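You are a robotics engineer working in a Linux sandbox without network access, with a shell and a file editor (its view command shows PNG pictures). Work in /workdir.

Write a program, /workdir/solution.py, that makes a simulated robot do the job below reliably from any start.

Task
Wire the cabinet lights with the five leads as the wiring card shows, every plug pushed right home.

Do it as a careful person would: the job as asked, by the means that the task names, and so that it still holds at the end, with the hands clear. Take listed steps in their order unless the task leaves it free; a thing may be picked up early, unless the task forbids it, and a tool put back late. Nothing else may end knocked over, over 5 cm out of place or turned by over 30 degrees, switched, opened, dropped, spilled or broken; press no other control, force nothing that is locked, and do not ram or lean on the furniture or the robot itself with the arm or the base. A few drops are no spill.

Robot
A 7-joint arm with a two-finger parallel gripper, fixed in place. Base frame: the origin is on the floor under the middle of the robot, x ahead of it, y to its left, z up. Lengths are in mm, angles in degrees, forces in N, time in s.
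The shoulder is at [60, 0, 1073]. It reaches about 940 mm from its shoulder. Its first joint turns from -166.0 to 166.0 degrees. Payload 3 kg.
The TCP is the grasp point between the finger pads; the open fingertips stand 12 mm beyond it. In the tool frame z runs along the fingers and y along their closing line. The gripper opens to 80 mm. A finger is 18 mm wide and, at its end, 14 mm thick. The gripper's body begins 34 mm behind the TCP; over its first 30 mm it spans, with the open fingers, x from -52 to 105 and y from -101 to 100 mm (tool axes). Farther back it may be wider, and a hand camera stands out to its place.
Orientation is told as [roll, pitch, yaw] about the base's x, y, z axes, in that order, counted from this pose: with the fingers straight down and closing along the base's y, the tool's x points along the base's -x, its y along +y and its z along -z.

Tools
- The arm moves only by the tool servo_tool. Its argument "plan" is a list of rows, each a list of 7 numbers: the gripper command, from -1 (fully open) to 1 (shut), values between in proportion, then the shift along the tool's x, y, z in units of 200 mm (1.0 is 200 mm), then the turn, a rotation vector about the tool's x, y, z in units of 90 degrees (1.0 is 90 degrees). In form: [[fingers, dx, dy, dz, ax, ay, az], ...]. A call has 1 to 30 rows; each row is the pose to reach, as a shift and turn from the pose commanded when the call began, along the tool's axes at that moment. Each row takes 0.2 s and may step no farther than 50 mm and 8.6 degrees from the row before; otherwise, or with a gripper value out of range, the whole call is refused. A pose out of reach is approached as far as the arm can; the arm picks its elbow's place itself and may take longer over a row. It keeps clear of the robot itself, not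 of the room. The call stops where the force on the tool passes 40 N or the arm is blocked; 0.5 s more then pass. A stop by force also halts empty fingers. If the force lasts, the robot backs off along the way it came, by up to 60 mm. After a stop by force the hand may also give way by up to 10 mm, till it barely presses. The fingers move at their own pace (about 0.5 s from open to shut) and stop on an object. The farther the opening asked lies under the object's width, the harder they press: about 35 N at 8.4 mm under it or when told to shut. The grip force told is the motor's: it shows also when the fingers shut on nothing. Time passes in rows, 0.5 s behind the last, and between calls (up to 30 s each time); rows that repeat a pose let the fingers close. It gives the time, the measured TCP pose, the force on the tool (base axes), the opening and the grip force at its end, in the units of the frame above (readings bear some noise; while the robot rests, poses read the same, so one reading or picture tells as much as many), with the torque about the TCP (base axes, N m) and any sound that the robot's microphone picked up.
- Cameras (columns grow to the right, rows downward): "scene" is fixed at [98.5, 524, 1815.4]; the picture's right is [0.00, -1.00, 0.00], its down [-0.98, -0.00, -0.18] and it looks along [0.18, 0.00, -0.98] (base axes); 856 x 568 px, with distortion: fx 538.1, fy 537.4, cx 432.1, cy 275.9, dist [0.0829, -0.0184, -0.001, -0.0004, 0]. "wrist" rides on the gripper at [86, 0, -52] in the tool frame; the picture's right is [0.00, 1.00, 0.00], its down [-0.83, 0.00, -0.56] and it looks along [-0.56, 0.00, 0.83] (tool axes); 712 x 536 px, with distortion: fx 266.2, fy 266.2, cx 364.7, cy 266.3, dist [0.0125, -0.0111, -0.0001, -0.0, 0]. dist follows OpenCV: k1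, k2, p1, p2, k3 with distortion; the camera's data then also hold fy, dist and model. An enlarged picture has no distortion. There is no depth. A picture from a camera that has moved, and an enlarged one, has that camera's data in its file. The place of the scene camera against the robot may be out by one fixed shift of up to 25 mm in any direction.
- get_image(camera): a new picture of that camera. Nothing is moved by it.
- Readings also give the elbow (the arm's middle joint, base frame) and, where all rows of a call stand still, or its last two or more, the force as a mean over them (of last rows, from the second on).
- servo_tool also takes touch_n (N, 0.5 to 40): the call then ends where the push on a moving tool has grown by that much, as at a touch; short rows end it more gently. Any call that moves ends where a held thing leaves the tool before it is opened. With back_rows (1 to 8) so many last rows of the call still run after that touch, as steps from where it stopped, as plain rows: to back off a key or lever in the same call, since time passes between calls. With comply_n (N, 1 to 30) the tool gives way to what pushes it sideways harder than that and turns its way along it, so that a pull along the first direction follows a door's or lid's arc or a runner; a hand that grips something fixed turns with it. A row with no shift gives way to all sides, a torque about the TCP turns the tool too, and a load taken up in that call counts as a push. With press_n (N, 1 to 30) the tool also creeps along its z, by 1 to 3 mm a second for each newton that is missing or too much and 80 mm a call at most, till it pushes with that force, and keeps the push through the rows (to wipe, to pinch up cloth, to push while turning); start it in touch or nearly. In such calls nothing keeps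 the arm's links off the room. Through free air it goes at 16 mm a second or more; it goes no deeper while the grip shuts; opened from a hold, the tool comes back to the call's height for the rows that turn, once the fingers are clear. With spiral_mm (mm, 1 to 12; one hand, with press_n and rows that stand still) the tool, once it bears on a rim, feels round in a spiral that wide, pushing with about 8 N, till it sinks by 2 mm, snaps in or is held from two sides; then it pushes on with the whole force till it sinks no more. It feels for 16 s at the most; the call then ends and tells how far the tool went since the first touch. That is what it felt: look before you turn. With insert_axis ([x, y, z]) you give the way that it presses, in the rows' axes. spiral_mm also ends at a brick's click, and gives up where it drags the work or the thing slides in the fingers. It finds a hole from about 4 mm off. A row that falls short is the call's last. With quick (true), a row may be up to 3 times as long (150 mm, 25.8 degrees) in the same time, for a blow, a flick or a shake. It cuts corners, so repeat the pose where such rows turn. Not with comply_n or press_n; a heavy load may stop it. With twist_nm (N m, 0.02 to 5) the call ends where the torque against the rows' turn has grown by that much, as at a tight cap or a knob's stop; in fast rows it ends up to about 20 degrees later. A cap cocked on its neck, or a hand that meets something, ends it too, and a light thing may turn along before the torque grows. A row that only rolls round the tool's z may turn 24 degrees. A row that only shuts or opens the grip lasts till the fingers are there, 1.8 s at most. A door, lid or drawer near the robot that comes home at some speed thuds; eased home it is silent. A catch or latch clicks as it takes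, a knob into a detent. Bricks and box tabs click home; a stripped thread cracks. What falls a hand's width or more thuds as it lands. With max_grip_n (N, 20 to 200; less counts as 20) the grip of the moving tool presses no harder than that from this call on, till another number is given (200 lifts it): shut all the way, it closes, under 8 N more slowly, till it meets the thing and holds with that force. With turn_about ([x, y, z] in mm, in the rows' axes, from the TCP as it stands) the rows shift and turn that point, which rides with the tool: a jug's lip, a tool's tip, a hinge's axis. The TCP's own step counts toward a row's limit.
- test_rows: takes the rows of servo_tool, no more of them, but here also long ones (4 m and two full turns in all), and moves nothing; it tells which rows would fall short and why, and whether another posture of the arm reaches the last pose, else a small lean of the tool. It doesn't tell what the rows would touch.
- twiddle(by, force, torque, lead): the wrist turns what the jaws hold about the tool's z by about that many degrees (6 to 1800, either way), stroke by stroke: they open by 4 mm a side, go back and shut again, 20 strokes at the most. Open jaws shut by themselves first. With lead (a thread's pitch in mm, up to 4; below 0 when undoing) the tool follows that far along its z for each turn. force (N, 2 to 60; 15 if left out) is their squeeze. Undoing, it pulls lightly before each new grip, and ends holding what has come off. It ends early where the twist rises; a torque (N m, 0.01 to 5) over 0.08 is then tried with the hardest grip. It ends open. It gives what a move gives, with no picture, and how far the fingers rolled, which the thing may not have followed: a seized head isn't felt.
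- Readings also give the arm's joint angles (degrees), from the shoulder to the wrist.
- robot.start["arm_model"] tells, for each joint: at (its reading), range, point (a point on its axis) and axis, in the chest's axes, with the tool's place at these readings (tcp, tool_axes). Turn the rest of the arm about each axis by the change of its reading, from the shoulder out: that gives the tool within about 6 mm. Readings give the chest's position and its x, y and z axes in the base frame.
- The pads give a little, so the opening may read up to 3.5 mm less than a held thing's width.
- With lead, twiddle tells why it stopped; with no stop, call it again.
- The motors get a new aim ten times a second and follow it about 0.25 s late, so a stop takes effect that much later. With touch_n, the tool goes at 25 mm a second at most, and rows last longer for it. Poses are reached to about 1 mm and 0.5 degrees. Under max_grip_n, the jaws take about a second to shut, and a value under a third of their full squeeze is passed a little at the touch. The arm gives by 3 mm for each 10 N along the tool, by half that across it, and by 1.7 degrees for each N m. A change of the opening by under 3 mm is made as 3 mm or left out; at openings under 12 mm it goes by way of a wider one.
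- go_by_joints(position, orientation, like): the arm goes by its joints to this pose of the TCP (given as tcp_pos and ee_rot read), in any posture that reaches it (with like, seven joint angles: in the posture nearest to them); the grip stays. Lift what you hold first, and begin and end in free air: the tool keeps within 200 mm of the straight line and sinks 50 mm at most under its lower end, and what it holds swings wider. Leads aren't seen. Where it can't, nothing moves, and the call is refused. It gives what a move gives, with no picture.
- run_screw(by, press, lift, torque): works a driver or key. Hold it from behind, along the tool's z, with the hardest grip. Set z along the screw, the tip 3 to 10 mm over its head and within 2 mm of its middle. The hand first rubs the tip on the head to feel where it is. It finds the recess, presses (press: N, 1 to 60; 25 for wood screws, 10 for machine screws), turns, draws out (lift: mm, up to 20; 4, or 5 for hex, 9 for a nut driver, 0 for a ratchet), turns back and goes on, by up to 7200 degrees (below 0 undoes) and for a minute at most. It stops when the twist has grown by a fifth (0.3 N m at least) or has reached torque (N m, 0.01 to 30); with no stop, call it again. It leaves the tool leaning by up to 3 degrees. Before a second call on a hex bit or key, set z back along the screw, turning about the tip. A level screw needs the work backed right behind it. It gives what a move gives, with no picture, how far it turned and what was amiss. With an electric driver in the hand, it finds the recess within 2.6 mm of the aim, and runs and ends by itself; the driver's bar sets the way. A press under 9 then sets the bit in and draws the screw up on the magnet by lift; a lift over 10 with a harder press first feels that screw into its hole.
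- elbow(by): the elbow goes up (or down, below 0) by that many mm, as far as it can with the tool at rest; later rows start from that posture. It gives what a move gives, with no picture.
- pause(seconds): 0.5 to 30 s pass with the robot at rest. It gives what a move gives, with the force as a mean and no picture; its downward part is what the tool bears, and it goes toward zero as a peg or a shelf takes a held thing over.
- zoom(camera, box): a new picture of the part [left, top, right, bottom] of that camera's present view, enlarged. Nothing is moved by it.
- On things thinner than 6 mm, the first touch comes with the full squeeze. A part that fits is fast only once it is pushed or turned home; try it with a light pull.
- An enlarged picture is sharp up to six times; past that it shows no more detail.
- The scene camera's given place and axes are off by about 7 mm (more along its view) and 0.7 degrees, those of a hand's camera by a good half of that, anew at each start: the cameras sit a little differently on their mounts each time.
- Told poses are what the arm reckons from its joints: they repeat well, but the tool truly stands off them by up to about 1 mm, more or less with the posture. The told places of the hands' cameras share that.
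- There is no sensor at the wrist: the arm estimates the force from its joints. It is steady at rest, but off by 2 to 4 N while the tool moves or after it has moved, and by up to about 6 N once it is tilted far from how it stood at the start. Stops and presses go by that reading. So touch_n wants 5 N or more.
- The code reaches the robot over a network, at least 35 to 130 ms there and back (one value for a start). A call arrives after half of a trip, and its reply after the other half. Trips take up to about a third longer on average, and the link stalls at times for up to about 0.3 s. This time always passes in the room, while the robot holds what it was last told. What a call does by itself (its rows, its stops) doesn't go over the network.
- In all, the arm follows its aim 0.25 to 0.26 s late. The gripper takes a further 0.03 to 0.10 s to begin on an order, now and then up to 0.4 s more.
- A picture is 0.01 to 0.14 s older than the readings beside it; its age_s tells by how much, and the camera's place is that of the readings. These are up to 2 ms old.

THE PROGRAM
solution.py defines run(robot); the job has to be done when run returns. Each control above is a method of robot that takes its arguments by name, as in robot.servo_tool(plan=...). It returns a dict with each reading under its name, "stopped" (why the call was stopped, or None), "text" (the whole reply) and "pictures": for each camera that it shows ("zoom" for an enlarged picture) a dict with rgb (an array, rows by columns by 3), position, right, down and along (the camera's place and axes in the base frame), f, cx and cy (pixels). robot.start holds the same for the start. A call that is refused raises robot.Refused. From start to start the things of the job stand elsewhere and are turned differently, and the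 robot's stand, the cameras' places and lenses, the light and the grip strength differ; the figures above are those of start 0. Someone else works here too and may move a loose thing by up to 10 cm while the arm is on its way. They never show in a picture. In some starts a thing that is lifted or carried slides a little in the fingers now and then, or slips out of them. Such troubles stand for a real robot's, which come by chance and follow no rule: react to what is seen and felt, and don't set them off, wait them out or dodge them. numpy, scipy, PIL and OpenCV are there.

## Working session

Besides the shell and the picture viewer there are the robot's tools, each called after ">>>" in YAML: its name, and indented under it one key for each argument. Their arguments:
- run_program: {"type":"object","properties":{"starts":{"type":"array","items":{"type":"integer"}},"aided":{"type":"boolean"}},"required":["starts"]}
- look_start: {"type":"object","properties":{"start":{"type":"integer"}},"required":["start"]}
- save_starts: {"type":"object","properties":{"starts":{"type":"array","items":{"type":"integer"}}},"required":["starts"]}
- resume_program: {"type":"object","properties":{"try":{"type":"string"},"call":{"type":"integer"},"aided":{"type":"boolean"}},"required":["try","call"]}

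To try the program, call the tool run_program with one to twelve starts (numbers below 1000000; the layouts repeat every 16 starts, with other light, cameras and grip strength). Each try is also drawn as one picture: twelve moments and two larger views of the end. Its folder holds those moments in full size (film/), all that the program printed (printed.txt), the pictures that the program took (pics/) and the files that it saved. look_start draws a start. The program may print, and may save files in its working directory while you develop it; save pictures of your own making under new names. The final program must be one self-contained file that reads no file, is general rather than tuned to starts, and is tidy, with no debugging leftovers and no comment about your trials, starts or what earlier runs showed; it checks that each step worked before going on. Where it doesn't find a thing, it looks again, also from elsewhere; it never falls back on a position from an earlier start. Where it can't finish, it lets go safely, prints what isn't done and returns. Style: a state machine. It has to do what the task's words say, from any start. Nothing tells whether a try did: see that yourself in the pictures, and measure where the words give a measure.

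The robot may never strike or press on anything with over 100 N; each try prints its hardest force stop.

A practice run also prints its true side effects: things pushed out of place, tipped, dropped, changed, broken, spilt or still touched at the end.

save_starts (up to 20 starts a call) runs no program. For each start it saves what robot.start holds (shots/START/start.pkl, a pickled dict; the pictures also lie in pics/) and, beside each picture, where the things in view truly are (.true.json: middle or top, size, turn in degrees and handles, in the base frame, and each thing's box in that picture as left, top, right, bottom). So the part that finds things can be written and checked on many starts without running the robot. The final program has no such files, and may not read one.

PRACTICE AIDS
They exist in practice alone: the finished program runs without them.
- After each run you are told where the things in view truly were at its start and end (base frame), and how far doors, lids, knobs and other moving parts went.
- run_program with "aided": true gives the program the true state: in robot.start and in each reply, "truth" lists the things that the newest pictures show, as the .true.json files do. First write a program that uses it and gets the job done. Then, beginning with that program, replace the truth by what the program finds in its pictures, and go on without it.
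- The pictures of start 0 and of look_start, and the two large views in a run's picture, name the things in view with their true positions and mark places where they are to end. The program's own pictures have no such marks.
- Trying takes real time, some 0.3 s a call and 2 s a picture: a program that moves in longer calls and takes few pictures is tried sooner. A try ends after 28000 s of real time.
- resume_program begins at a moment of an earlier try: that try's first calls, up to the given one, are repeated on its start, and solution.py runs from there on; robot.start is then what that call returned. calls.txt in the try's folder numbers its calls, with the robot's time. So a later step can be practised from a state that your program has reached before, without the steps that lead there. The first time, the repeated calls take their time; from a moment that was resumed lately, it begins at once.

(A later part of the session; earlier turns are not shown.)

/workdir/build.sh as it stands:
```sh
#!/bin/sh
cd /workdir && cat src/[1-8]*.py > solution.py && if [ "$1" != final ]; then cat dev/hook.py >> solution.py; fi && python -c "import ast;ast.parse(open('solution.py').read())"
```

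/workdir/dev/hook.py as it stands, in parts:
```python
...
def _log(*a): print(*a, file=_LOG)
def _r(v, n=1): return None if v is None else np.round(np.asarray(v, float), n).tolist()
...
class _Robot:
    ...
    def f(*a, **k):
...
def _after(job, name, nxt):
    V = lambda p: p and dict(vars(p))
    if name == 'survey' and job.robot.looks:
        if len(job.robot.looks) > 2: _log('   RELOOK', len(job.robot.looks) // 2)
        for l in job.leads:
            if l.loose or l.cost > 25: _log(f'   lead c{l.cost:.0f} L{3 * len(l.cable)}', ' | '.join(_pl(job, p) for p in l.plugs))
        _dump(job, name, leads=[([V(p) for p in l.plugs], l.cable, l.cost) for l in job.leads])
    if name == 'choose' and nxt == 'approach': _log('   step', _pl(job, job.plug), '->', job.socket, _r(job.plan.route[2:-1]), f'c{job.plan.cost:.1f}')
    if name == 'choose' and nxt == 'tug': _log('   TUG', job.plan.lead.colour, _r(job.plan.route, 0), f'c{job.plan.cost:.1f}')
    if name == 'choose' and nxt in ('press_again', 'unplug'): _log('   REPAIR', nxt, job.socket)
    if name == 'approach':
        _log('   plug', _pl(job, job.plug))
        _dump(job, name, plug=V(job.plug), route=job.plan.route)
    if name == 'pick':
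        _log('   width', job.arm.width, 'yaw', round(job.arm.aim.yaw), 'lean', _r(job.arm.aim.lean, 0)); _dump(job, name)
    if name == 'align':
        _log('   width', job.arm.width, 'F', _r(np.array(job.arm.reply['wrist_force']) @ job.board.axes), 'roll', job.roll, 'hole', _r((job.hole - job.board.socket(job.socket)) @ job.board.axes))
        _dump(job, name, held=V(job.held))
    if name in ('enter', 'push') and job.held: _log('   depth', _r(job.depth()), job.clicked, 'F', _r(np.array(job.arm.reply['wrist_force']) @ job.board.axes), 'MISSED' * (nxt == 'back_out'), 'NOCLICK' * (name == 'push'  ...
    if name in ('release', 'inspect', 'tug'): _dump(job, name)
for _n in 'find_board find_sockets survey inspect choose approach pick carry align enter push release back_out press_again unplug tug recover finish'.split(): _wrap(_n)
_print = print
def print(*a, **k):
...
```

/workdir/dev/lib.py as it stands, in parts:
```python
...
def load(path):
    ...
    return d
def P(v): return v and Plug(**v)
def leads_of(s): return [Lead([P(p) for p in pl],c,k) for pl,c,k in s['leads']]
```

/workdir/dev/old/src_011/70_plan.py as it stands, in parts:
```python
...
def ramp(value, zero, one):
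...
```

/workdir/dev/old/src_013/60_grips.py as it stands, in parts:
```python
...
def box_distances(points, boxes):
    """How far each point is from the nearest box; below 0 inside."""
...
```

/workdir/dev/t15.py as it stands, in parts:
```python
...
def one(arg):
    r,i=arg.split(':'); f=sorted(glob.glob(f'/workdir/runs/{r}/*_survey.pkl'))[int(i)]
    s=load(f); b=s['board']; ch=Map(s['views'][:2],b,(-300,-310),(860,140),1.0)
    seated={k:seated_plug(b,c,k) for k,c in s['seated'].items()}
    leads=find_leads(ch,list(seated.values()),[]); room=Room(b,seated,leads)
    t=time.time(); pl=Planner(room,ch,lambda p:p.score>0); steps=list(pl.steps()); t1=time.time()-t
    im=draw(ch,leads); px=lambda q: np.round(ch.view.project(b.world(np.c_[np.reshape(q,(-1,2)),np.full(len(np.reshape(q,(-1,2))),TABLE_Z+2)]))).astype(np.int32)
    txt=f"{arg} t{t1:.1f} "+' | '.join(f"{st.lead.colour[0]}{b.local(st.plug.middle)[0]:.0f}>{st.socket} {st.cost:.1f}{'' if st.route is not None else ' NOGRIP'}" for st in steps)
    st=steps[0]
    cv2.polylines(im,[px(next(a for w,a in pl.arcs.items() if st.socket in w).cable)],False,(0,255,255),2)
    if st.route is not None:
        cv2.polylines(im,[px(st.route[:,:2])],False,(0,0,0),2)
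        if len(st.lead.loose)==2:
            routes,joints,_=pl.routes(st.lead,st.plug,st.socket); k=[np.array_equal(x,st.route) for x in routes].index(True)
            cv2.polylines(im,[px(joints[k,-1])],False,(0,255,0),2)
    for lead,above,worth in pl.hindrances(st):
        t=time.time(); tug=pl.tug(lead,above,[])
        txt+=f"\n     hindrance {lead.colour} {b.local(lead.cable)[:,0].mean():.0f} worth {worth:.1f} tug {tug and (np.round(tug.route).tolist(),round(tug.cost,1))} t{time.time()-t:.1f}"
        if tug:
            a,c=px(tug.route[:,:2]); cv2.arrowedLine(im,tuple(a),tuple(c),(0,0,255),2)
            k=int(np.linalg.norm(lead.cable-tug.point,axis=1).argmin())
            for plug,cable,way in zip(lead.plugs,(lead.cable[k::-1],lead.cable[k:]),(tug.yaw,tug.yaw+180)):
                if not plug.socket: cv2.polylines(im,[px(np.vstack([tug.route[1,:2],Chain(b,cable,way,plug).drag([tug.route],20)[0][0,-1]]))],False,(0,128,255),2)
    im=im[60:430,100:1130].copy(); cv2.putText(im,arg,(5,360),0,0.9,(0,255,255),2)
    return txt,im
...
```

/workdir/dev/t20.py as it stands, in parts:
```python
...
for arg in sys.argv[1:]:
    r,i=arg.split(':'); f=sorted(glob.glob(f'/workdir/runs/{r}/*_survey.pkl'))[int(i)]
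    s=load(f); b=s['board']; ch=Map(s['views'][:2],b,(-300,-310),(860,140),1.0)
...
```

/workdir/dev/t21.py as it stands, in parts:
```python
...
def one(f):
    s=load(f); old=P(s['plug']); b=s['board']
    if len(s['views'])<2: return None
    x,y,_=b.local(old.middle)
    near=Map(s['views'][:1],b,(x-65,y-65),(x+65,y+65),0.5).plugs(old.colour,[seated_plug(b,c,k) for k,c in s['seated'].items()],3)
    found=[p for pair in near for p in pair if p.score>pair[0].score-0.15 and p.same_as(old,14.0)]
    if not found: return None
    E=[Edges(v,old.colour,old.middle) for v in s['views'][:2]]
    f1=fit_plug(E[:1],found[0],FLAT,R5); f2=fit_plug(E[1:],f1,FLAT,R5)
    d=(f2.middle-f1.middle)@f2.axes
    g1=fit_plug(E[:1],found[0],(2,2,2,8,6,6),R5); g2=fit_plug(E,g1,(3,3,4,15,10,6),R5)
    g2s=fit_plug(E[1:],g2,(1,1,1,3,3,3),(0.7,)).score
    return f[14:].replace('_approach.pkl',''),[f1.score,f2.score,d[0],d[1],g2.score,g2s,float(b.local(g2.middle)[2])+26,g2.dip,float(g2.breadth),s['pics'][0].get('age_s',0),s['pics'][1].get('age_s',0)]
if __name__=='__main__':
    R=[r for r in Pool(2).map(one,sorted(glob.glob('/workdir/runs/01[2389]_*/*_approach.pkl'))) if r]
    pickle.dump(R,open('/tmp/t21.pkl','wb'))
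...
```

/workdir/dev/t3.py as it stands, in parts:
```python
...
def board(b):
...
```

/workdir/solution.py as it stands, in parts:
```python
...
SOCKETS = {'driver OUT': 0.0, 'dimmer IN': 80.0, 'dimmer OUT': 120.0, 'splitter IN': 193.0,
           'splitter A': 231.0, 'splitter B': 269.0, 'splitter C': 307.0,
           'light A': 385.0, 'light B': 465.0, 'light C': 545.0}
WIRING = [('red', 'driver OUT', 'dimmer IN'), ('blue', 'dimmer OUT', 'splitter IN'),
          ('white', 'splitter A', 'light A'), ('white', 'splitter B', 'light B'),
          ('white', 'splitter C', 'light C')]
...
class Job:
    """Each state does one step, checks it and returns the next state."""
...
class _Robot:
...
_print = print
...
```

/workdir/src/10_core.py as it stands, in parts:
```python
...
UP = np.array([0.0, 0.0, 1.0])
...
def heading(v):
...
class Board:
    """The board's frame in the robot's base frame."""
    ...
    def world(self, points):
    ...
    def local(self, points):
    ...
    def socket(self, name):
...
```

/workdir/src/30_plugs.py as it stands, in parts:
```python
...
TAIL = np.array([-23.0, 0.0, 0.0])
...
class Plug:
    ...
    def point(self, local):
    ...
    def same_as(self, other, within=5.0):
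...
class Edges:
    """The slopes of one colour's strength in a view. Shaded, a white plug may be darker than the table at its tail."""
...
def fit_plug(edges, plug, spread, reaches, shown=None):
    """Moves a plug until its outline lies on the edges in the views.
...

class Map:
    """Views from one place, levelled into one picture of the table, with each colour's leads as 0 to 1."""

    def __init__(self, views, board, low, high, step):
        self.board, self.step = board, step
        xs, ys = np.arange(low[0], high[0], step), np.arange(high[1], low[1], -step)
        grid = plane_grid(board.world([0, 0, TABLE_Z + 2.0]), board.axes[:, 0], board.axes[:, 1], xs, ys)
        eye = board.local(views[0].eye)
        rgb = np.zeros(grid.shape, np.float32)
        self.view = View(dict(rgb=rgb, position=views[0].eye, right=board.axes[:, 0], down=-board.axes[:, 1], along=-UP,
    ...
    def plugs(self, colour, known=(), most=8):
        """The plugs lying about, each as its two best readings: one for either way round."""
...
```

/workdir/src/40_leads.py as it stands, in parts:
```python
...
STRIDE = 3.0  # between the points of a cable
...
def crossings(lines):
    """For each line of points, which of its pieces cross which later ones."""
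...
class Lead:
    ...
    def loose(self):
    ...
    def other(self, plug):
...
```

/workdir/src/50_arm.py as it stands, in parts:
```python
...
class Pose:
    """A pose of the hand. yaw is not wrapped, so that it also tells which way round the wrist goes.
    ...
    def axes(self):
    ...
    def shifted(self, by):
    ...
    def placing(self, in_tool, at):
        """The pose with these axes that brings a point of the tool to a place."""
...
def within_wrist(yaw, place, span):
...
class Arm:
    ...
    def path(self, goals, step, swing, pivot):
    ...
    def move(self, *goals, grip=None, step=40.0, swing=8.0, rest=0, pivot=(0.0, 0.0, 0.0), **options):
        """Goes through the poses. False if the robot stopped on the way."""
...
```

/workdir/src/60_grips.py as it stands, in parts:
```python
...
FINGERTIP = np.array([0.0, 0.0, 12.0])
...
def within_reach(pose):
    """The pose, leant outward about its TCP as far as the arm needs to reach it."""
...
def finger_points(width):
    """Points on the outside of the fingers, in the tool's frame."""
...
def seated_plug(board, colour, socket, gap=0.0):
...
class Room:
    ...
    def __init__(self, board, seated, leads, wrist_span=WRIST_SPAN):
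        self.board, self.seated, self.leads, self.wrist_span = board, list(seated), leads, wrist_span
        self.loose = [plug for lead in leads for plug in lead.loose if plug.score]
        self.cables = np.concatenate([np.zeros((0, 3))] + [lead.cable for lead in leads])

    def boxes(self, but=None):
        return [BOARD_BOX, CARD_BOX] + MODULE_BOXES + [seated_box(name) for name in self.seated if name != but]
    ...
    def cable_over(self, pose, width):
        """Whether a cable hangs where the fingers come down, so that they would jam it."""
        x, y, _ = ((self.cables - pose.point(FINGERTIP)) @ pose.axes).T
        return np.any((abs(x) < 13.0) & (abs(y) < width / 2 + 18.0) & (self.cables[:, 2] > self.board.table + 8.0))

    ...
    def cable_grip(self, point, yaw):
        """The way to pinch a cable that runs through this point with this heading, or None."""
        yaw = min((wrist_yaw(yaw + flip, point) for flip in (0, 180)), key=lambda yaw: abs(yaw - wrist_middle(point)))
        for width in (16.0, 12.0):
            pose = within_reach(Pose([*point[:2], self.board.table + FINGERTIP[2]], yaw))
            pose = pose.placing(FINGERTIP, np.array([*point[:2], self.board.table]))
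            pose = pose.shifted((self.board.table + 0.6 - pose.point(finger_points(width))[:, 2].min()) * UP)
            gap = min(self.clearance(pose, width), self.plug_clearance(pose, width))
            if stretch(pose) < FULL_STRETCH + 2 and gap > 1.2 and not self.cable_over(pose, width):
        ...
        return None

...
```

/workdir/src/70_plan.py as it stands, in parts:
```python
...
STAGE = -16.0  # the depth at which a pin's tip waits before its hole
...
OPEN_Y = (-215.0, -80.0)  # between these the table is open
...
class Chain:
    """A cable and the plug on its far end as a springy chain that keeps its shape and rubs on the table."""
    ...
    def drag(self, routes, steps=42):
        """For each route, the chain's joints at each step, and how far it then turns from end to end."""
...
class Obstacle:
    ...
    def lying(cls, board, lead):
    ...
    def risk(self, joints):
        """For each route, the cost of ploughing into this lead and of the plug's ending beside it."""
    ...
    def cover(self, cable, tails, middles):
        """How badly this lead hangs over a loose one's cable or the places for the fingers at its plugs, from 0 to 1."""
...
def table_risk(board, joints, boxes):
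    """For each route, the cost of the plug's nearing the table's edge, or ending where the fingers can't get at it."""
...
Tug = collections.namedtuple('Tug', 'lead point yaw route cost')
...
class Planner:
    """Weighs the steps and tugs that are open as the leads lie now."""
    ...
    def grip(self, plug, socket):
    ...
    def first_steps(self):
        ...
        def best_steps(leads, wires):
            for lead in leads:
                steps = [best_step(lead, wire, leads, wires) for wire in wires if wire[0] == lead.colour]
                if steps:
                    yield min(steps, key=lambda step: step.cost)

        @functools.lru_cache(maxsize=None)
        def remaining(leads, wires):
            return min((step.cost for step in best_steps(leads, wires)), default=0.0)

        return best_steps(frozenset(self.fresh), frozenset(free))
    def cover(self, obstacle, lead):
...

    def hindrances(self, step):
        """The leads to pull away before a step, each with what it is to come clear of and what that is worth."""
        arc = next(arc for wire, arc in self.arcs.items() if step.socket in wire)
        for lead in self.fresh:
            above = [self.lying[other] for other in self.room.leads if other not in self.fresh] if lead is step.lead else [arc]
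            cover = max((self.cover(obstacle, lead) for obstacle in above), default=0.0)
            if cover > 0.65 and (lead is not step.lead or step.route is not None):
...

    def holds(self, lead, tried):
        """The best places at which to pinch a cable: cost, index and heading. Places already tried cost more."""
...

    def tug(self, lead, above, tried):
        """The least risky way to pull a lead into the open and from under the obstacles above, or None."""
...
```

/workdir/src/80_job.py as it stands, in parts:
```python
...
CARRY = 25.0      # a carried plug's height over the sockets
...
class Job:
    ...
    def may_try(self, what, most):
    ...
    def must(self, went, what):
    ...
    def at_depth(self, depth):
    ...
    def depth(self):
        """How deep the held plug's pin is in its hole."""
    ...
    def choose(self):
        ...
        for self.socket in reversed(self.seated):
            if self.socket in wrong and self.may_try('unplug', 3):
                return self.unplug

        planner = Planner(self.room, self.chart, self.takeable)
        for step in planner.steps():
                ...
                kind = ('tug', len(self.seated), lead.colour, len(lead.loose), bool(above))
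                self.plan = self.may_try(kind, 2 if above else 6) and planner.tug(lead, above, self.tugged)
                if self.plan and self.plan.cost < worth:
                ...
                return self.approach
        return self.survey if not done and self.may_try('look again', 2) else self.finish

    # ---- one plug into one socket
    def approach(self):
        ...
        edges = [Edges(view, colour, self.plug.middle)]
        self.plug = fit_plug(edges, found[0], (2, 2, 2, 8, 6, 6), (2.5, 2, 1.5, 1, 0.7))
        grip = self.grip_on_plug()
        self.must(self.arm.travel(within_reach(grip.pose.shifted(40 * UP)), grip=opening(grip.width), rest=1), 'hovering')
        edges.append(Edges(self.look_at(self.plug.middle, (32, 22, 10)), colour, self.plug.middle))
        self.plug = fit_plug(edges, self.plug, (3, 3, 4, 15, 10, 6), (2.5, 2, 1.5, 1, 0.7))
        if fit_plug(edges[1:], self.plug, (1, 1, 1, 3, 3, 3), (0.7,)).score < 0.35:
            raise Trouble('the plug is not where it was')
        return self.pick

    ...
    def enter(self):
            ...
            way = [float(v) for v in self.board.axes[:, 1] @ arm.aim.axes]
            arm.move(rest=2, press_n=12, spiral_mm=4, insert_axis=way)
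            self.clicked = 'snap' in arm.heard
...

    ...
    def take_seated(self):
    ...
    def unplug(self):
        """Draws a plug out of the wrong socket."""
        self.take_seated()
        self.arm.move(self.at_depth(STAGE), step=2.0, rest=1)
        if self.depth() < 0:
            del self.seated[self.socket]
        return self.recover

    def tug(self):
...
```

```bash
cd /workdir && python - <<'EOF'
import re
def sub(path, old, new):
    s = open(path).read(); assert s.count(old) == 1, (path, old, s.count(old)); open(path, 'w').write(s.replace(old, new))

sub('src/30_plugs.py', '''class Map:
''', '''def fit_loose(edges, plug):
    """A loose plug as ever closer views show it: flat on the table, unless it fits clearly better raised or rolled."""
    reaches = (2.5, 2, 1.5, 1, 0.7)
    flat = fit_plug(edges[-1:], plug, (3, 3, 0.05, 0.5, 0.3, 6), reaches)
    free = fit_plug(edges[:1], plug, (2, 2, 2, 8, 6, 6), reaches)
    free = fit_plug(edges, free, (3, 3, 4, 15, 10, 6), reaches)
    free.score = fit_plug(edges[-1:], free, (1, 1, 1, 3, 3, 3), (0.7,)).score
    return free if free.score > flat.score + 0.08 else flat


class Map:
''')
sub('src/80_job.py', '''        self.plug = fit_plug(edges, found[0], (2, 2, 2, 8, 6, 6), (2.5, 2, 1.5, 1, 0.7))
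''', '''        self.plug = fit_loose(edges, found[0])
''')
sub('src/80_job.py', '''        self.plug = fit_plug(edges, self.plug, (3, 3, 4, 15, 10, 6), (2.5, 2, 1.5, 1, 0.7))
        if fit_plug(edges[1:], self.plug, (1, 1, 1, 3, 3, 3), (0.7,)).score < 0.35:
''', '''        self.plug = fit_loose(edges, found[0])
        if self.plug.score < 0.35:
''')
sub('src/80_job.py', "spiral_mm=4,", "spiral_mm=2 + 2 * self.tries['push'],")

sub('src/60_grips.py', '''        for width in (16.0, 12.0):
            pose = within_reach(Pose([*point[:2], self.board.table + FINGERTIP[2]], yaw))
            pose = pose.placing(FINGERTIP, np.array([*point[:2], self.board.table]))
            pose = pose.shifted((self.board.table + 0.6 - pose.point(finger_points(width))[:, 2].min()) * UP)
''', '''        for lean, width in itertools.product((0.0, 2.0), (16.0, 12.0)):
            pose = within_reach(Pose([*point[:2], self.board.table + FINGERTIP[2]], yaw, lean * self.board.axes[:, 0]))
            pose = pose.placing(FINGERTIP, np.array([*point[:2], self.board.table]))
            pose = pose.shifted((self.board.table + 0.4 - pose.point(finger_points(width))[:, 2].min()) * UP)
''')
EOF
cd dev && python t20.py 019_start173567:5 019_start173567:8; cat > t22.py <<'EOF'
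from lib import *
from multiprocessing import Pool
cv2.setNumThreads(1)
def one(f):
    s=load(f); old=P(s['plug']); b=s['board']
    if len(s['views'])<2: return None
    x,y,_=b.local(old.middle)
    near=Map(s['views'][:1],b,(x-65,y-65),(x+65,y+65),0.5).plugs(old.colour,[seated_plug(b,c,k) for k,c in s['seated'].items()],3)
    found=[p for pair in near for p in pair if p.score>pair[0].score-0.15 and p.same_as(old,14.0)]
    if not found: return None
    E=[Edges(v,old.colour,old.middle) for v in s['views'][:2]]
    out=[]
    for e in (E[:1],E):
        p=fit_loose(e,found[0]); out+=[p.score,float(b.local(p.middle)[2])+26,p.dip,float(p.breadth)]
    return f[14:].replace('_approach.pkl',''),out
if __name__=='__main__':
    R=[r for r in Pool(2).map(one,sorted(glob.glob('/workdir/runs/'+sys.argv[1]+'/*_approach.pkl'))) if r]
    a=np.array([r[1] for r in R]); np.set_printoptions(precision=2,suppress=True,linewidth=200)
    print(len(R)); print(np.percentile(a,[0,2,10,50,90,98,100],axis=0))
    for n,r in R:
        if r[4]<0.9 or abs(r[1])+abs(r[5])>0.3: print(n,np.array(r))
EOF
python t22.py '01[2389]_*'
```

```text
019_start173567:5
4 [214. -87. -31.] 1.0 None
8 [205. -80. -31.] 1.0 1.9
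12 [197. -71. -31.] 1.0 1.2
16 [189. -62. -31.] 1.0 1.2
20 [179. -56. -31.] 1.0 1.2
24 [167. -52. -31.] 1.0 1.2
28 [156. -48. -31.] 1.0 1.2
32 [144. -47. -31.] 1.0 1.2
36 [133. -50. -31.] 1.0 1.2
40 [122. -56. -31.] 1.0 1.2
44 [114. -64. -31.] 1.0 1.2
48 [106. -73. -31.] 1.0 1.1
52 [ 98. -83. -31.] 1.0 1.1
019_start173567:8
4 [231. -91. -31.] 1.0 None
8 [225. -81. -31.] 1.0 None
12 [222. -70. -30.] 1.0 None
16 [221. -59. -27.] 1.0 None
20 [221. -48. -23.] 1.0 None
24 [222. -37. -20.] 1.0 None
28 [223. -26. -17.] 1.0 None
32 [218. -19. -14.] 1.0 None
36 [211. -28. -11.] 1.0 None
40 [208. -40.  -7.] 1.0 None
44 [203. -51.  -4.] 1.0 None
48 [194. -52.  -1.] 1.0 None
341
[[ 0.86 -2.7  -3.2  14.    0.82 -0.01 -0.05 14.  ]
 [ 0.95 -1.72 -1.47 14.    0.92 -0.01 -0.03 14.  ]
 [ 1.   -0.01 -0.03 14.    0.98 -0.01 -0.01 14.  ]
 [ 1.    0.    0.   14.    1.   -0.    0.02 14.  ]
 [ 1.    0.    0.03 14.03  1.    0.    0.08 14.01]
 [ 1.    0.01  0.04 14.42  1.    0.01  0.1  14.04]
 [ 1.    4.31  9.11 17.39  1.    6.01  8.94 17.39]]
012_start10/0095 [ 0.88  0.   -0.01 14.    0.87  0.   -0.01 14.  ]
012_start12/0147 [ 1.    0.   -0.   14.01  0.9   0.   -0.02 14.  ]
012_start15/0162 [ 1.   -2.54 -2.15 14.42  1.   -0.01  0.08 14.  ]
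012_start9/0206 [ 1.   -2.7  -3.2  14.2   1.   -0.01  0.07 14.02]
013_start10014/0182 [ 1.   -1.89 -1.19 14.33  1.   -0.01  0.08 14.02]
013_start10014/0203 [ 1.   -2.28 -1.89 14.23  1.   -0.01  0.09 14.02]
013_start2002/0232 [ 1.   -1.32 -2.17 14.51  1.   -0.   -0.01 14.01]
013_start5013/0232 [ 1.   -1.42 -1.27 14.46  1.   -0.    0.06 14.  ]
013_start8008/0201 [ 1.   -1.71 -2.66 14.12  1.   -0.01  0.09 14.01]
018_start2002/0203 [ 1.   -1.99 -2.07 14.21  1.   -0.01  0.09 14.02]
018_start202/0108 [ 0.87  0.   -0.01 14.    0.88  0.   -0.02 14.  ]
018_start202/0146 [ 0.95  4.31  9.11 17.39  0.96  4.26  8.94 17.39]
018_start202/0253 [ 1.    3.74  5.85 17.37  0.99  4.22  6.4  17.38]
018_start202/0267 [ 1.    2.97  5.48 17.39  0.82  6.01  7.36 17.12]
018_start202/0323 [ 0.98  2.52  7.5  15.23  1.    2.34  7.37 15.25]
019_start117399/0048 [ 0.97  0.   -0.   14.    0.9  -0.   -0.   14.  ]
019_start117399/0226 [ 1.   -1.75 -1.17 14.35  1.   -0.    0.05 14.  ]
019_start151098/0106 [ 0.86 -0.    0.02 14.    0.85 -0.    0.02 14.  ]
019_start50001/0232 [ 1.    2.61  0.42 15.63  1.    1.89  0.41 15.59]
019_start72467/0168 [ 1.   -2.24 -1.96 14.38  1.   -0.01  0.08 14.02]
019_start94933/0230 [ 1.   -1.62 -1.37 14.33  1.   -0.    0.06 14.  ]
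```

```bash
cd /workdir/dev && cat > t23.py <<'EOF'
from lib import *
import re
seen={}
for d in sorted(glob.glob('/workdir/runs/01[2389]_start*')):
    n=int(d.split('start')[1]); fs=sorted(glob.glob(d+'/*_survey.pkl'))
    for i,f in enumerate(fs):
        s=pickle.load(open(f,'rb')); b=Board(*s['board']); leads=leads_of(s)
        fresh=[l for l in leads if len(l.loose)==2]
        for x,y in itertools.permutations(fresh,2):
            tree=cKDTree(y.cable[:,:2])
            dp=min(tree.query(p.point([0*TAIL,TAIL/2,TAIL,1.5*TAIL])[:,:2])[0].min() for p in x.plugs); dc=tree.query(x.cable[:,:2])[0].min()
            if min(dp,dc)<8: print(os.path.basename(d),'layout',n%16,'survey',i,x.colour,'on',y.colour,'plug %.1f cable %.1f'%(dp,dc))
EOF
python t23.py | awk '{k=$3" "$5" "$6" "$8; if(!(k in s)){s[k]=1; print}}' | sort -k3,3n -k5,5n | head -70
```

```text
012_start15 layout 15 survey 0 blue on white plug 2.6 cable 5.0
012_start15 layout 15 survey 0 white on blue plug 127.3 cable 5.0
012_start15 layout 15 survey 1 blue on white plug 1.5 cable 3.7
012_start15 layout 15 survey 1 white on blue plug 128.3 cable 3.7
012_start15 layout 15 survey 2 blue on white plug 3.5 cable 6.2
012_start15 layout 15 survey 2 white on blue plug 128.6 cable 6.2
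012_start15 layout 15 survey 3 blue on white plug 1.2 cable 2.6
012_start15 layout 15 survey 3 white on blue plug 125.9 cable 2.6
```

```bash
cd /workdir && python - <<'EOF'
def sub(path, old, new):
    s = open(path).read(); assert s.count(old) == 1, (path, old, s.count(old)); open(path, 'w').write(s.replace(old, new))

s = open('src/70_plan.py').read()
i = s.index('    def tug(self, lead, above, tried):')
s = s[:i] + '''    def pull(self, lead, plugs, above, cost, k, yaw):
        """The least risky tug at one point of a cable, into the open and from under the obstacles above, or None."""
        board, boxes = self.board, self.room.boxes()
        others = [obstacle for other, obstacle in self.lying.items() if other is not lead]
        start = board.local(lead.cable[k])[:2]
        halves = list(zip(plugs, (lead.cable[k::-1], lead.cable[k:]), (yaw, yaw + 180.0)))
        ends = np.array([(*(start + (dx, dy)), spin) for dx in range(-210, 211, 30) for dy in range(-180, 121, 30)
                         for spin in (-50, 0, 50) if 25 < math.hypot(dx, dy) < 240])
        fine = (ends[:, 1] > OPEN_Y[0]) & (ends[:, 1] < OPEN_Y[1] + 10)
        for plug, cable, _ in halves:
            if plug.socket:
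                anchor = board.local(plug.point(TAIL))[:2]
                fine &= np.linalg.norm(ends[:, :2] - anchor, axis=1) < max(0.85 * STRIDE * len(cable), np.linalg.norm(start - anchor))
        routes = np.array([[(*start, 0.0), end] for end in ends[fine]])
        if not len(routes):
            return None
        passed = start + np.linspace(0.2, 1, 9)[:, None] * (routes[:, 1:, :2] - start)
        costs = (cost + 0.01 * abs(routes[:, 1, 2]) + 0.01 * np.linalg.norm(routes[:, 1, :2] - start, axis=1)
                 + 20 * ramp(box_distances(passed, boxes).min(1), 24, 12)
                 + sum(3 * ramp(np.minimum(other.from_plugs(passed), other.from_cable(passed)), 24, 10).mean(1) for other in others))
        landed = [Chain(board, cable, way, plug).drag(routes, 20)[0] for plug, cable, way in halves if not plug.socket]
        for joints in landed:
            costs += (table_risk(board, joints, boxes) + sum(other.risk(joints) for other in others)) / math.sqrt(len(landed))
        if len(landed) == 2:
            line = np.concatenate([landed[0][:, -1, ::-1], routes[:, 1:, :2], landed[1][:, -1]], axis=1)
            costs += 7 * crossings(line).any((1, 2)) + 6 * ramp(np.linalg.norm(line[:, 0] - line[:, -1], axis=1), 45, 25)
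            costs += sum(1.5 * self.COVERING * obstacle.cover(line, line[:, [1, -2]], line[:, [0, -1]]) for obstacle in above)
        return Tug(lead, lead.cable[k], yaw, routes[costs.argmin()], costs.min())

    def tug(self, lead, above, tried):
        """The best tug at any point of a cable that can be pinched, or None."""
        tugs = [self.pull(lead, lead.plugs, above, *hold) for hold in self.holds(lead, tried)]
        return min(filter(None, tugs), key=lambda tug: tug.cost, default=None)

    def haul(self, lead):
        """The tug on a half-wired lead's seated plug, once that is drawn out, which frees the loose one."""
        k = 6 if lead.plugs[0].socket else len(lead.cable) - 7
        drawn = [Plug(plug.colour, plug.middle, plug.axes) for plug in lead.plugs]
        return self.pull(lead, drawn, self.hanging(lead), 0.0, k, heading(lead.cable[k - 2] - lead.cable[k + 2]))
'''
open('src/70_plan.py', 'w').write(s)
sub('src/70_plan.py', '''    def hindrances(self, step):
''', '''    def hanging(self, but):
        return [obstacle for lead, obstacle in self.lying.items() if obstacle.hangs and lead is not but]

    def rests_on(self, lead, other):
        """Whether a lead has a plug on the cable of another loose one, which would drag it along."""
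        points = self.board.local([plug.point([TAIL, TAIL / 2, 0 * TAIL]) for plug in lead.plugs])[..., :2]
        return other in self.fresh and self.lying[other].from_cable(points).min() < 6.5

    def hindrances(self, step):
''')
sub('src/70_plan.py', '''            above = [self.lying[other] for other in self.room.leads if other not in self.fresh] if lead is step.lead else [arc]
''', '''            if lead is step.lead:
                above = self.hanging(lead)
            else:
                above = [arc, self.lying[step.lead]] if self.rests_on(lead, step.lead) else [arc]
''')
sub('src/60_grips.py', '''        self.cables = np.concatenate([np.zeros((0, 3))] + [lead.cable for lead in leads])
''', '''        self.cables = np.concatenate([np.zeros((0, 3))] + [lead.cable for lead in leads])
        self.wary = True  # of hanging cables; the fingers brush past them only when nothing else is left
''')
sub('src/60_grips.py', "        return np.any((abs(x) < 13.0)", "        return self.wary and np.any((abs(x) < 13.0)")
sub('src/80_job.py', '''            if self.socket in wrong and self.may_try('unplug', 3):
                return self.unplug
''', '''            if self.socket in wrong and self.may_try('unplug', 3):
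                self.plan = None
                return self.unplug
''')
sub('src/80_job.py', "self.may_try(kind, 2 if above else 6)", "self.may_try(kind, 3 if above else 6)")
sub('src/80_job.py', '''        return self.survey if not done and self.may_try('look again', 2) else self.finish
''', '''        return self.finish if done else self.stuck

    def stuck(self):
        """No plug or cable can be got at: looks again, takes a half-wired lead out, or dares a tighter grip."""
        if self.may_try(('look again', len(self.seated)), 1):
            return self.survey
        for lead in self.leads:
            if len(lead.loose) == 1 and self.may_try('haul', 4):
                self.socket = lead.other(lead.loose[0]).socket
                self.plan = Planner(self.room, self.chart, self.takeable).haul(lead)
                return self.unplug
        if self.room.wary:
            self.room.wary = False
            return self.choose
        return self.finish
''')
sub('src/80_job.py', '''        """Draws a plug out of the wrong socket."""
        self.take_seated()
        self.arm.move(self.at_depth(STAGE), step=2.0, rest=1)
        if self.depth() < 0:
            del self.seated[self.socket]
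        return self.recover
''', '''        """Draws a plug out of its socket, and hauls its lead into the open if that is the plan."""
        arm = self.arm
        self.take_seated()
        arm.move(self.at_depth(STAGE), step=2.0, rest=1)
        self.must(self.depth() < 0, 'unplugging')
        del self.seated[self.socket]
        if self.plan:
            x, y, spin = self.plan.route[-1]
            tail, place = self.held.point(TAIL), self.board.world([x, y, CARRY])
            end = Pose(place, within_wrist(arm.aim.yaw + spin, place, self.room.wrist_span), arm.aim.lean).placing(tail, place)
            arm.move(arm.aim.shifted(CARRY * UP), within_reach(end), step=15, swing=6, pivot=tail, touch_n=12)
        return self.recover
''')
s=open('dev/hook.py').read()
s=s.replace("'find_board find_sockets survey inspect choose ", "'find_board find_sockets survey inspect choose stuck ")
s=s.replace("    if name == 'choose' and nxt in ('press_again', 'unplug'): _log('   REPAIR', nxt, job.socket)", "    if name == 'stuck': _log('   REPAIR stuck ->', nxt, nxt == 'unplug' and job.plan and _r(job.plan.route, 0))\n    if name == 'choose' and nxt in ('press_again', 'unplug'): _log('   REPAIR', nxt, job.socket)")
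open('dev/hook.py','w').write(s)
s=open('dev/t15.py').read()
s=s.replace("    im=im[60:430", """    for lead in leads:
        if len(lead.loose)==1:
            tug=pl.haul(lead); txt+=f"\\n     haul {tug and (np.round(tug.route).tolist(),round(tug.cost,1))}"
            a,c=px(tug.route[:,:2]); cv2.arrowedLine(im,tuple(a),tuple(c),(255,0,0),2)
            k=int(np.linalg.norm(lead.cable-tug.point,axis=1).argmin())
            for plug,cable,way in zip(lead.plugs,(lead.cable[k::-1],lead.cable[k:]),(tug.yaw,tug.yaw+180)):
                cv2.polylines(im,[px(np.vstack([tug.route[1,:2],Chain(b,cable,way,plug).drag([tug.route],20)[0][0,-1]]))],False,(255,128,128),2)
    im=im[60:430""")
open('dev/t15.py','w').write(s)
EOF
cd dev && python t15.py 019_start173567:0 019_start173567:2 019_start173567:3 019_start173567:4 019_start173567:5 019_start173567:7 019_start173567:8 019_start173567:18 019_start173567:1
```

```text
019_start173567:0 t1.9 w550>splitter C 25.7 | w261>splitter A 25.8 | w410>splitter C 26.0 | b125>dimmer OUT 35.2 | r-51>dimmer IN 35.9
019_start173567:2 t0.9 w261>splitter A 16.8 | w409>splitter B 24.6 | b125>dimmer OUT 26.2 | r-51>dimmer IN 27.3
     hindrance blue 56 worth 15.0 tug ([[83.0, -121.0, 0.0], [-7.0, -121.0, 0.0]], np.float64(2.0)) t0.3
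019_start173567:3 t1.1 w268>light A 0.0 | b120>splitter IN 11.3 | w409>splitter B 11.3 | r-50>dimmer IN 24.5
     haul ([[227.0, -55.0, 0.0], [227.0, -145.0, 50.0]], np.float64(2.0))
019_start173567:4 t0.4 b265>splitter IN 8.4 | r-50>driver OUT 8.6 | w409>splitter B 13.0
     hindrance blue 184 worth 15.0 tug ([[146.0, -130.0, 0.0], [56.0, -130.0, 0.0]], np.float64(3.4)) t0.2
019_start173567:5 t0.8 b245>splitter IN 12.5 NOGRIP | w410>splitter B 13.1 | r-51>dimmer IN 22.8
     hindrance blue 154 worth inf tug ([[201.0, -75.0, 0.0], [141.0, -75.0, 0.0]], np.float64(3.4)) t0.3
019_start173567:7 t1.1 b91>splitter IN 11.6 | w241>splitter B 12.3 | r-51>dimmer IN 15.9
     hindrance blue 155 worth 15.0 tug ([[196.0, -58.0, 0.0], [136.0, -88.0, 0.0]], np.float64(3.4)) t0.3
019_start173567:8 t0.6 b251>dimmer OUT 99.0 NOGRIP | w241>splitter B 4.7 | r-51>driver OUT 4.7
     hindrance blue 216 worth inf tug None t0.1
     haul ([[194.0, -52.0, 0.0], [74.0, -142.0, 0.0]], np.float64(3.3))
019_start173567:18 t0.2 b252>dimmer OUT 99.0 NOGRIP
     hindrance blue 224 worth inf tug None t0.0
     haul ([[224.0, -33.0, 0.0], [74.0, -213.0, 50.0]], np.float64(8.0))
019_start173567:1 t0.9 w501>light C 0.0 | w261>splitter B 17.8 | w409>splitter B 26.6 | r-51>dimmer IN 28.0 | b125>dimmer OUT 28.1
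     haul ([[306.0, -52.0, 0.0], [336.0, -142.0, -50.0]], np.float64(2.1))
```

View /workdir/dev/a.png

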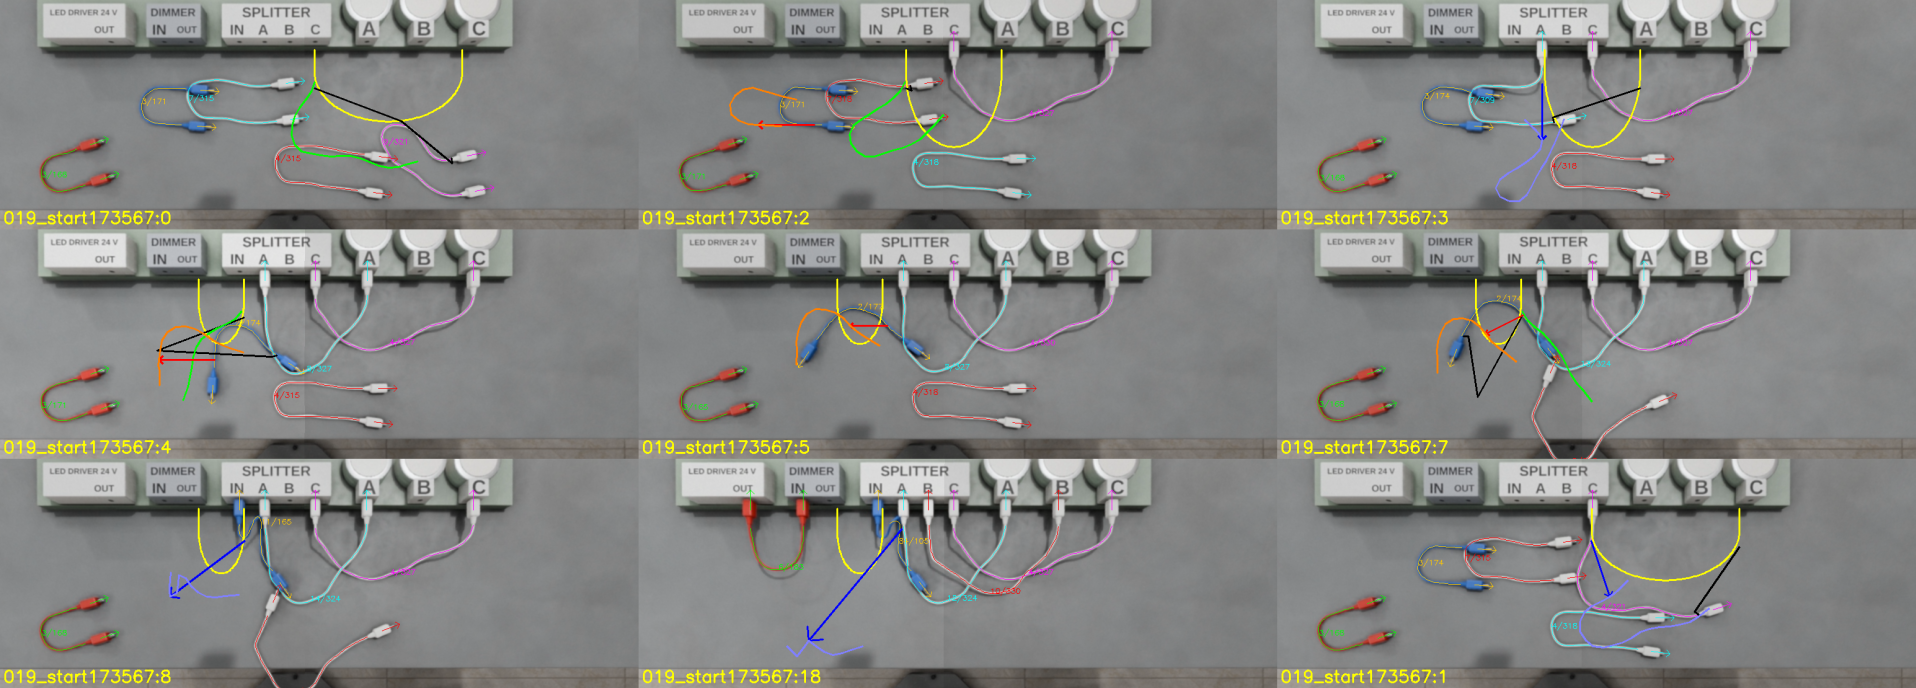

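```bash
cd /workdir && sed -n 340,360p runs/019_start173567/calls.txt | cut -c1-150; tail -12 runs/019_start173567/log.txt | cut -c1-160; ls runs/017_start2002 | head; cat dev/fault.py | head -30
cat > dev/preset.py <<'EOF'

_fs = Job.find_sockets
def find_sockets(self):
    r = _fs(self)
    for name in SOCKETS:
        if name != 'dimmer OUT':
            self.seated[name] = seated_plug(self.board, next(c for c, *w in WIRING if name in w), name)
    return r
Job.find_sockets = find_sockets
EOF
./build.sh && cat dev/preset.py >> solution.py
```

```text
340 653.2 s servo_tool
341 653.3 s zoom
342 653.4 s zoom
343 656.0 s servo_tool
344 657.2 s servo_tool
345 657.4 s zoom
346 657.5 s zoom
347 660.3 s servo_tool
348 661.5 s servo_tool
349 661.6 s zoom
350 661.7 s zoom
351 664.5 s servo_tool
352 665.7 s servo_tool
#337 t=648 [43.0, 28.0, 4.0, 122.0, -4.0, 30.0, 5.0] survey
   lead c12 L165 b[252.4, -118.6, -26.0] h-52 d0 s0.86 | b[193.0, -13.0, 0.0] h90 d-0 s1.00 [splitter IN]
#342 t=653 choose
#342 t=653 [39.0, -2.0, 6.0, 109.0, 0.0, 92.0, -0.0] survey
   lead c12 L162 b[252.4, -118.6, -26.0] h-52 d0 s0.86 | b[193.0, -13.0, 0.0] h90 d-0 s1.00 [splitter IN]
#346 t=657 choose
#346 t=657 [39.0, -2.0, 6.0, 109.0, 0.0, 92.0, -0.0] survey
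   lead c12 L165 b[252.4, -118.6, -26.0] h-52 d0 s0.85 | b[193.0, -13.0, 0.0] h90 d-0 s1.00 [splitter IN]
#350 t=662 choose
#350 t=662 finish
   SAID not done: dimmer OUT has no plug
#350 t=662 recover
calls.txt
film
film.png
printed.txt
solution.py


# ======== fault injection (development only)
_KEYS = {200: [436.2, 297.3, 1067.3], 201: [439.2, 219.9, 1003.8], 202: [394.9, 44.7, 1038.9], 203: [376.9, 147.7, 1086.6]}
_rng = np.random.default_rng(5)
def _mode(job):
    return next((n for n, p in _KEYS.items() if np.linalg.norm(np.array(p) - job.robot.start['tcp_pos']) < 3), None)
_carry = Job.carry
def carry(self):
    mode = _mode(self)
    self.tries['dev carry'] += 1
    k = self.tries['dev carry']
    if mode in (200, 202) and k % 3 == (1 if mode == 200 else 2) and k < 15:
        arm, move = self.arm, self.arm.move
        def slipping(*goals, **options):
            del arm.move
            poses = arm.path(goals, options['step'], options['swing'], np.array(options['pivot']))
            poses = poses[:max(2, int(len(poses) * _rng.uniform(0.2, 1.0)))]
            move(*poses, touch_n=12)
            move(grip=opening(24), rest=2); move(grip=SHUT, rest=1)
            arm.reply['stopped'] = 'INJECTED slip'
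            return False
        arm.move = slipping
    if mode in (201, 203):
        d = [_rng.uniform(-4, 4), 0, _rng.uniform(-2.5, 2.5)]; a = _rng.uniform(-10, 10)
        _log('   INJECTED slide', _r(d), round(a), 'true', _hd(self.held))
        self.held = self.held.moved(d, [0, a, 0])
    return _carry(self)
Job.carry = carry
```

```bash
cd /workdir && cat runs/017_start2002/printed.txt | head; python -c "
import pickle,glob
s=pickle.load(open(glob.glob('shots/*/start.pkl')[0],'rb')); print(s['arm_model']['range'], list(s))"
cat >> dev/preset.py <<'EOF'
def run(robot):
    rb = _Robot(robot)
    rb.start = dict(robot.start)
    rb.start['pictures'] = {n: robot.get_image(camera=n)['pictures'][n] for n in ('scene', 'wrist')}
    rb.start.setdefault('arm_model', {'range': [[-166, 166]]})
    job = Job(rb)
    job.run()
    _print('seated', len(job.seated), 'surveys', job.tries['survey'], 'recover', job.tries['recover'])
EOF
./build.sh && cat dev/preset.py >> solution.py
```

```text
start [204.0, 608.6, 849.5] [1.7, -1.3, -80.5] [-87.0, -32.0, 163.3, 109.8, 10.3, 40.4, -208.8] [71.0, 235.2, 1299.0] None | clock: 346.5 tcp_pos: [204.0, 608.6, 849.5] ee_rot: [1.7, -1.3, -80.5] wrist_force: [-0.8, 0.2, -0.6] moment: [0.02, -0.07, 0.22] gripper_width: 28.1 
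would fall short: row 1 (row 1: joint 3, 7 at its end (1 is at the shoulder); short by 45.0 mm and 6.0 degrees; another posture of the arm reaches the last pose)
275 [206.7, 609.9, 819.6] [0.2, 0.1, -84.9] [-88.5, -35.4, 164.6, 109.3, 14.6, 37.0, -208.0] [74.9, 249.0, 1284.0] None | clock: 347.5 tcp_pos: [206.7, 609.9, 819.6] ee_rot: [0.2, 0.1, -84.9] wrist_force: [-1.6, -0.4, 0.1] moment: [-0.02, -0.26, 0.32] gripper_width: 28.1 
278 [204.4, 610.7, 820.9] [1.2, -0.4, -82.7] [-87.6, -35.4, 164.1, 109.3, 13.1, 37.1, -208.6] [72.0, 248.1, 1285.0] None | clock: 348.6 tcp_pos: [204.4, 610.7, 820.9] ee_rot: [1.2, -0.4, -82.7] wrist_force: [-1.4, -0.5, 0.4] moment: [0.11, -0.35, 0.03] gripper_width: 28.1 
281 [204.5, 610.6, 820.9] [1.2, -0.4, -82.7] [-87.6, -35.4, 164.1, 109.3, 13.1, 37.1, -208.6] [72.0, 248.1, 1285.0] None | clock: 349.4 tcp_pos: [204.5, 610.6, 820.9] ee_rot: [1.2, -0.4, -82.7] wrist_force: [-1.4, -0.5, 0.3] moment: [0.09, -0.35, 0.02] gripper_width: 28.1 
284.5 [203.0, 611.2, 821.0] [1.4, -0.9, -82.2] [-87.3, -35.6, 163.9, 108.9, 12.6, 37.6, -208.5] [71.1, 249.1, 1284.0] None | clock: 350.2 tcp_pos: [203.0, 611.2, 821.0] ee_rot: [1.4, -0.9, -82.2] wrist_force: [-1.6, -0.9, 0.3] moment: [0.1, -0.29, 0.08] gripper_width: 28.1 f
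elbow up [206.3, 610.1, 819.7] [0.2, 0.1, -84.9] [-88.3, -35.4, 164.4, 109.3, 14.7, 37.0, -208.1] [75.0, 249.0, 1284.0] None | clock: 352.1 tcp_pos: [206.3, 610.1, 819.7] ee_rot: [0.2, 0.1, -84.9] wrist_force: [-1.9, -1.3, 0.1] moment: [0.0, -0.12, 0.16] gripper_width: 28.1 fi
278 [204.2, 611.2, 821.4] [1.0, -0.7, -83.0] [-87.6, -35.6, 163.9, 108.9, 13.3, 37.8, -208.4] [72.1, 249.1, 1284.0] None | clock: 353.2 tcp_pos: [204.2, 611.2, 821.4] ee_rot: [1.0, -0.7, -83.0] wrist_force: [-1.7, -0.9, -0.1] moment: [0.03, -0.21, 0.16] gripper_width: 28.1
281 [204.3, 611.2, 821.3] [1.0, -0.7, -83.0] [-87.6, -35.6, 163.9, 108.9, 13.3, 37.8, -208.4] [72.1, 249.1, 1284.0] None | clock: 353.9 tcp_pos: [204.3, 611.2, 821.3] ee_rot: [1.0, -0.7, -83.0] wrist_force: [-1.6, -0.9, -0.1] moment: [0.02, -0.21, 0.13] gripper_width: 28.1
284.5 [203.9, 611.1, 821.2] [1.5, -0.6, -82.1] [-87.3, -35.5, 163.9, 109.2, 12.9, 37.2, -208.8] [70.9, 248.9, 1284.1] None | clock: 354.7 tcp_pos: [203.9, 611.1, 821.2] ee_rot: [1.5, -0.6, -82.1] wrist_force: [-1.3, -0.5, 0.1] moment: [0.02, -0.19, 0.19] gripper_width: 28.1 
[[-164.0, 164.0], [-99.0, 99.0], [-164.0, 164.0], [6.0, 174.0], [-164.0, 164.0], [-33.0, 179.0], [-209.0, 119.0]] ['stopped', 'text', 'clock', 'tcp_pos', 'ee_rot', 'wrist_force', 'moment', 'gripper_width', 'finger_force', 'joint angles', 'elbow', 'chest position', 'chest axes', 'pictures', 'arm_model']
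```

>>> resume_program:
  try: "019_start173567"
  call: 352

```text
start 173567: the program ran to its end; ended at 738 s after 36 calls; force stops 0; side effects: none; picture: runs/020_start173567/film.png
truly, at the start (base frame, mm): red lead middle [59.0, 550.0, 743.0]; red plug middle [128.0, 546.0, 747.0], turned -118.0 degrees; red plug middle [100.0, 494.0, 747.0], turned -118.0 degrees; blue lead middle [250.0, 512.0, 743.0]; blue plug middle [313.0, 483.0, 747.0], turned -139.0 degrees; blue plug middle [269.0, 445.0, 747.0], turned -139.0 degrees; white lead middle [331.0, 441.0, 743.0]; white plug middle [417.0, 394.0, 747.0], turned -128.0 degrees; white plug middle [381.0, 348.0, 747.0], turned -128.0 degrees; white lead middle [357.0, 267.0, 743.0]; white plug middle [439.0, 206.0, 747.0], turned -143.0 degrees; white plug middle [392.0, 172.0, 747.0], turned -143.0 degrees; white lead middle [481.0, 161.0, 743.0]; white plug middle [539.0, 108.0, 747.0], turned -122.0 degrees; white plug middle [508.0, 59.0, 747.0], turned -122.0 degrees
truly, at the end (base frame, mm): red lead middle [247.0, 537.0, 770.0]; red plug middle [263.0, 609.0, 774.0], turned -45.0 degrees; red plug middle [319.0, 553.0, 774.0], turned -45.0 degrees; blue lead middle [388.0, 427.0, 764.0]; blue plug middle [366.0, 355.0, 749.0], turned -150.0 degrees; blue plug middle [399.0, 473.0, 774.0], turned -45.0 degrees; white lead middle [411.0, 337.0, 754.0]; white plug middle [426.0, 446.0, 773.0], turned -44.0 degrees; white plug middle [535.0, 337.0, 773.0], turned -46.0 degrees; white lead middle [462.0, 293.0, 759.0]; white plug middle [453.0, 419.0, 773.0], turned -45.0 degrees; white plug middle [592.0, 281.0, 773.0], turned -45.0 degrees; white lead middle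 [510.0, 263.0, 757.0]; white plug middle [480.0, 392.0, 773.0], turned -45.0 degrees; white plug middle [648.0, 224.0, 773.0], turned -45.0 degrees; wiring card middle [698.0, 589.0, 873.0], turned -50.0 degrees
seated 0 surveys 0 recover 5
```

```bash
cd /workdir && cat runs/020_start173567/log.txt | cut -c1-200 | head -60; ls runs/020_start173567 runs/020_start173567/pics | head -40
```

```text
#0 t=0 find_board
   rough ([271.0, 586.0, 773.0], 45.0) 0.81
   rough ([279.0, 626.0, 773.0], 45.0) 0.95
#2 t=669 find_sockets
   TROUBLE find_sockets Trouble('the sockets are not in sight')
   SAID find_sockets: the sockets are not in sight
#4 t=673 recover
#4 t=673 find_board
   rough ([279.0, 578.0, 773.0], 45.0) 0.98
   rough ([281.0, 630.0, 773.0], 48.0) 0.61
   rough ([279.0, 626.0, 773.0], 45.0) 0.95
#10 t=684 find_sockets
   TROUBLE find_sockets Trouble('the sockets are not in sight')
   SAID find_sockets: the sockets are not in sight
#12 t=688 recover
#12 t=688 find_board
   rough ([279.0, 578.0, 773.0], 45.0) 0.98
   rough ([302.0, 645.0, 773.0], 42.0) 0.43
   rough ([279.0, 626.0, 773.0], 45.0) 0.95
#17 t=698 find_sockets
   TROUBLE find_sockets Trouble('the sockets are not in sight')
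   SAID find_sockets: the sockets are not in sight
#19 t=702 recover
#19 t=702 find_board
   rough ([279.0, 578.0, 773.0], 45.0) 0.98
   rough ([284.0, 633.0, 773.0], 51.0) 0.27
   rough ([279.0, 626.0, 773.0], 45.0) 0.95
#25 t=717 find_sockets
   TROUBLE find_sockets Trouble('the sockets are not in sight')
   SAID find_sockets: the sockets are not in sight
#27 t=721 recover
#27 t=721 find_board
   rough ([279.0, 578.0, 773.0], 45.0) 0.98
   rough ([180.0, -624.0, 773.0], -3.0) 0.24
   rough ([279.0, 626.0, 773.0], 45.0) 0.95
#32 t=734 find_sockets
   TROUBLE find_sockets Trouble('the sockets are not in sight')
   SAID find_sockets: the sockets are not in sight
#34 t=738 recover
#34 t=738 find_board
#34 t=738 finish
   SAID not done: driver OUT has no plug
   SAID not done: dimmer IN has no plug
   SAID not done: dimmer OUT has no plug
   SAID not done: splitter IN has no plug
   SAID not done: splitter A has no plug
   SAID not done: splitter B has no plug
   SAID not done: splitter C has no plug
   SAID not done: light A has no plug
   SAID not done: light B has no plug
   SAID not done: light C has no plug
#34 t=738 recover
runs/020_start173567:
calls.txt
film
film.png
log.txt
pics
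printed.txt
solution.py

runs/020_start173567/pics:
396_scene.json
396_scene.png
397_wrist.json
397_wrist.png
399_wrist.json
399_wrist.png
401_zoom.json
401_zoom.png
404_scene.json
404_scene.png
405_wrist.json
405_wrist.png
407_wrist.json
407_wrist.png
409_zoom.json
409_zoom.png
411_scene.json
411_scene.png
412_wrist.json
412_wrist.png
414_wrist.json
414_wrist.png
416_zoom.json
416_zoom.png
419_scene.json
419_scene.png
420_wrist.json
420_wrist.png
422_wrist.json
422_wrist.png
```

```bash
cd /workdir && cat > dev/mkpreset.py <<'EOF'
"""mkpreset.py run pkl : appends a preset of board, fix and seated plugs to solution.py (development only)"""
import sys,pickle,numpy as np
s=pickle.load(open(f'/workdir/runs/{sys.argv[1]}/{sys.argv[2]}.pkl','rb'))
open('/workdir/solution.py','a').write(f'''

def find_board(self):
    self.board, self.arm.fix = Board({s['board'][0].tolist()}, {float(s['board'][1])}), np.array({s['fix'].tolist()})
    self.seated = {{k: seated_plug(self.board, c, k) for k, c in {s['seated']}.items()}}
    return self.survey
Job.find_board = find_board
def run(robot):
    rb = _Robot(robot)
    rb.start = dict(robot.start)
    rb.start['pictures'] = {{n: robot.get_image(camera=n)['pictures'][n] for n in ('scene', 'wrist')}}
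    rb.start.setdefault('arm_model', {{'range': [[-209, 119]]}})
    job = Job(rb)
    job.run()
    _print('seated', len(job.seated), 'surveys', job.tries['survey'], 'recover', job.tries['recover'])
''')
EOF
rm dev/preset.py; ./build.sh && python dev/mkpreset.py 019_start173567 0350_survey
```

```text
(no output)
```

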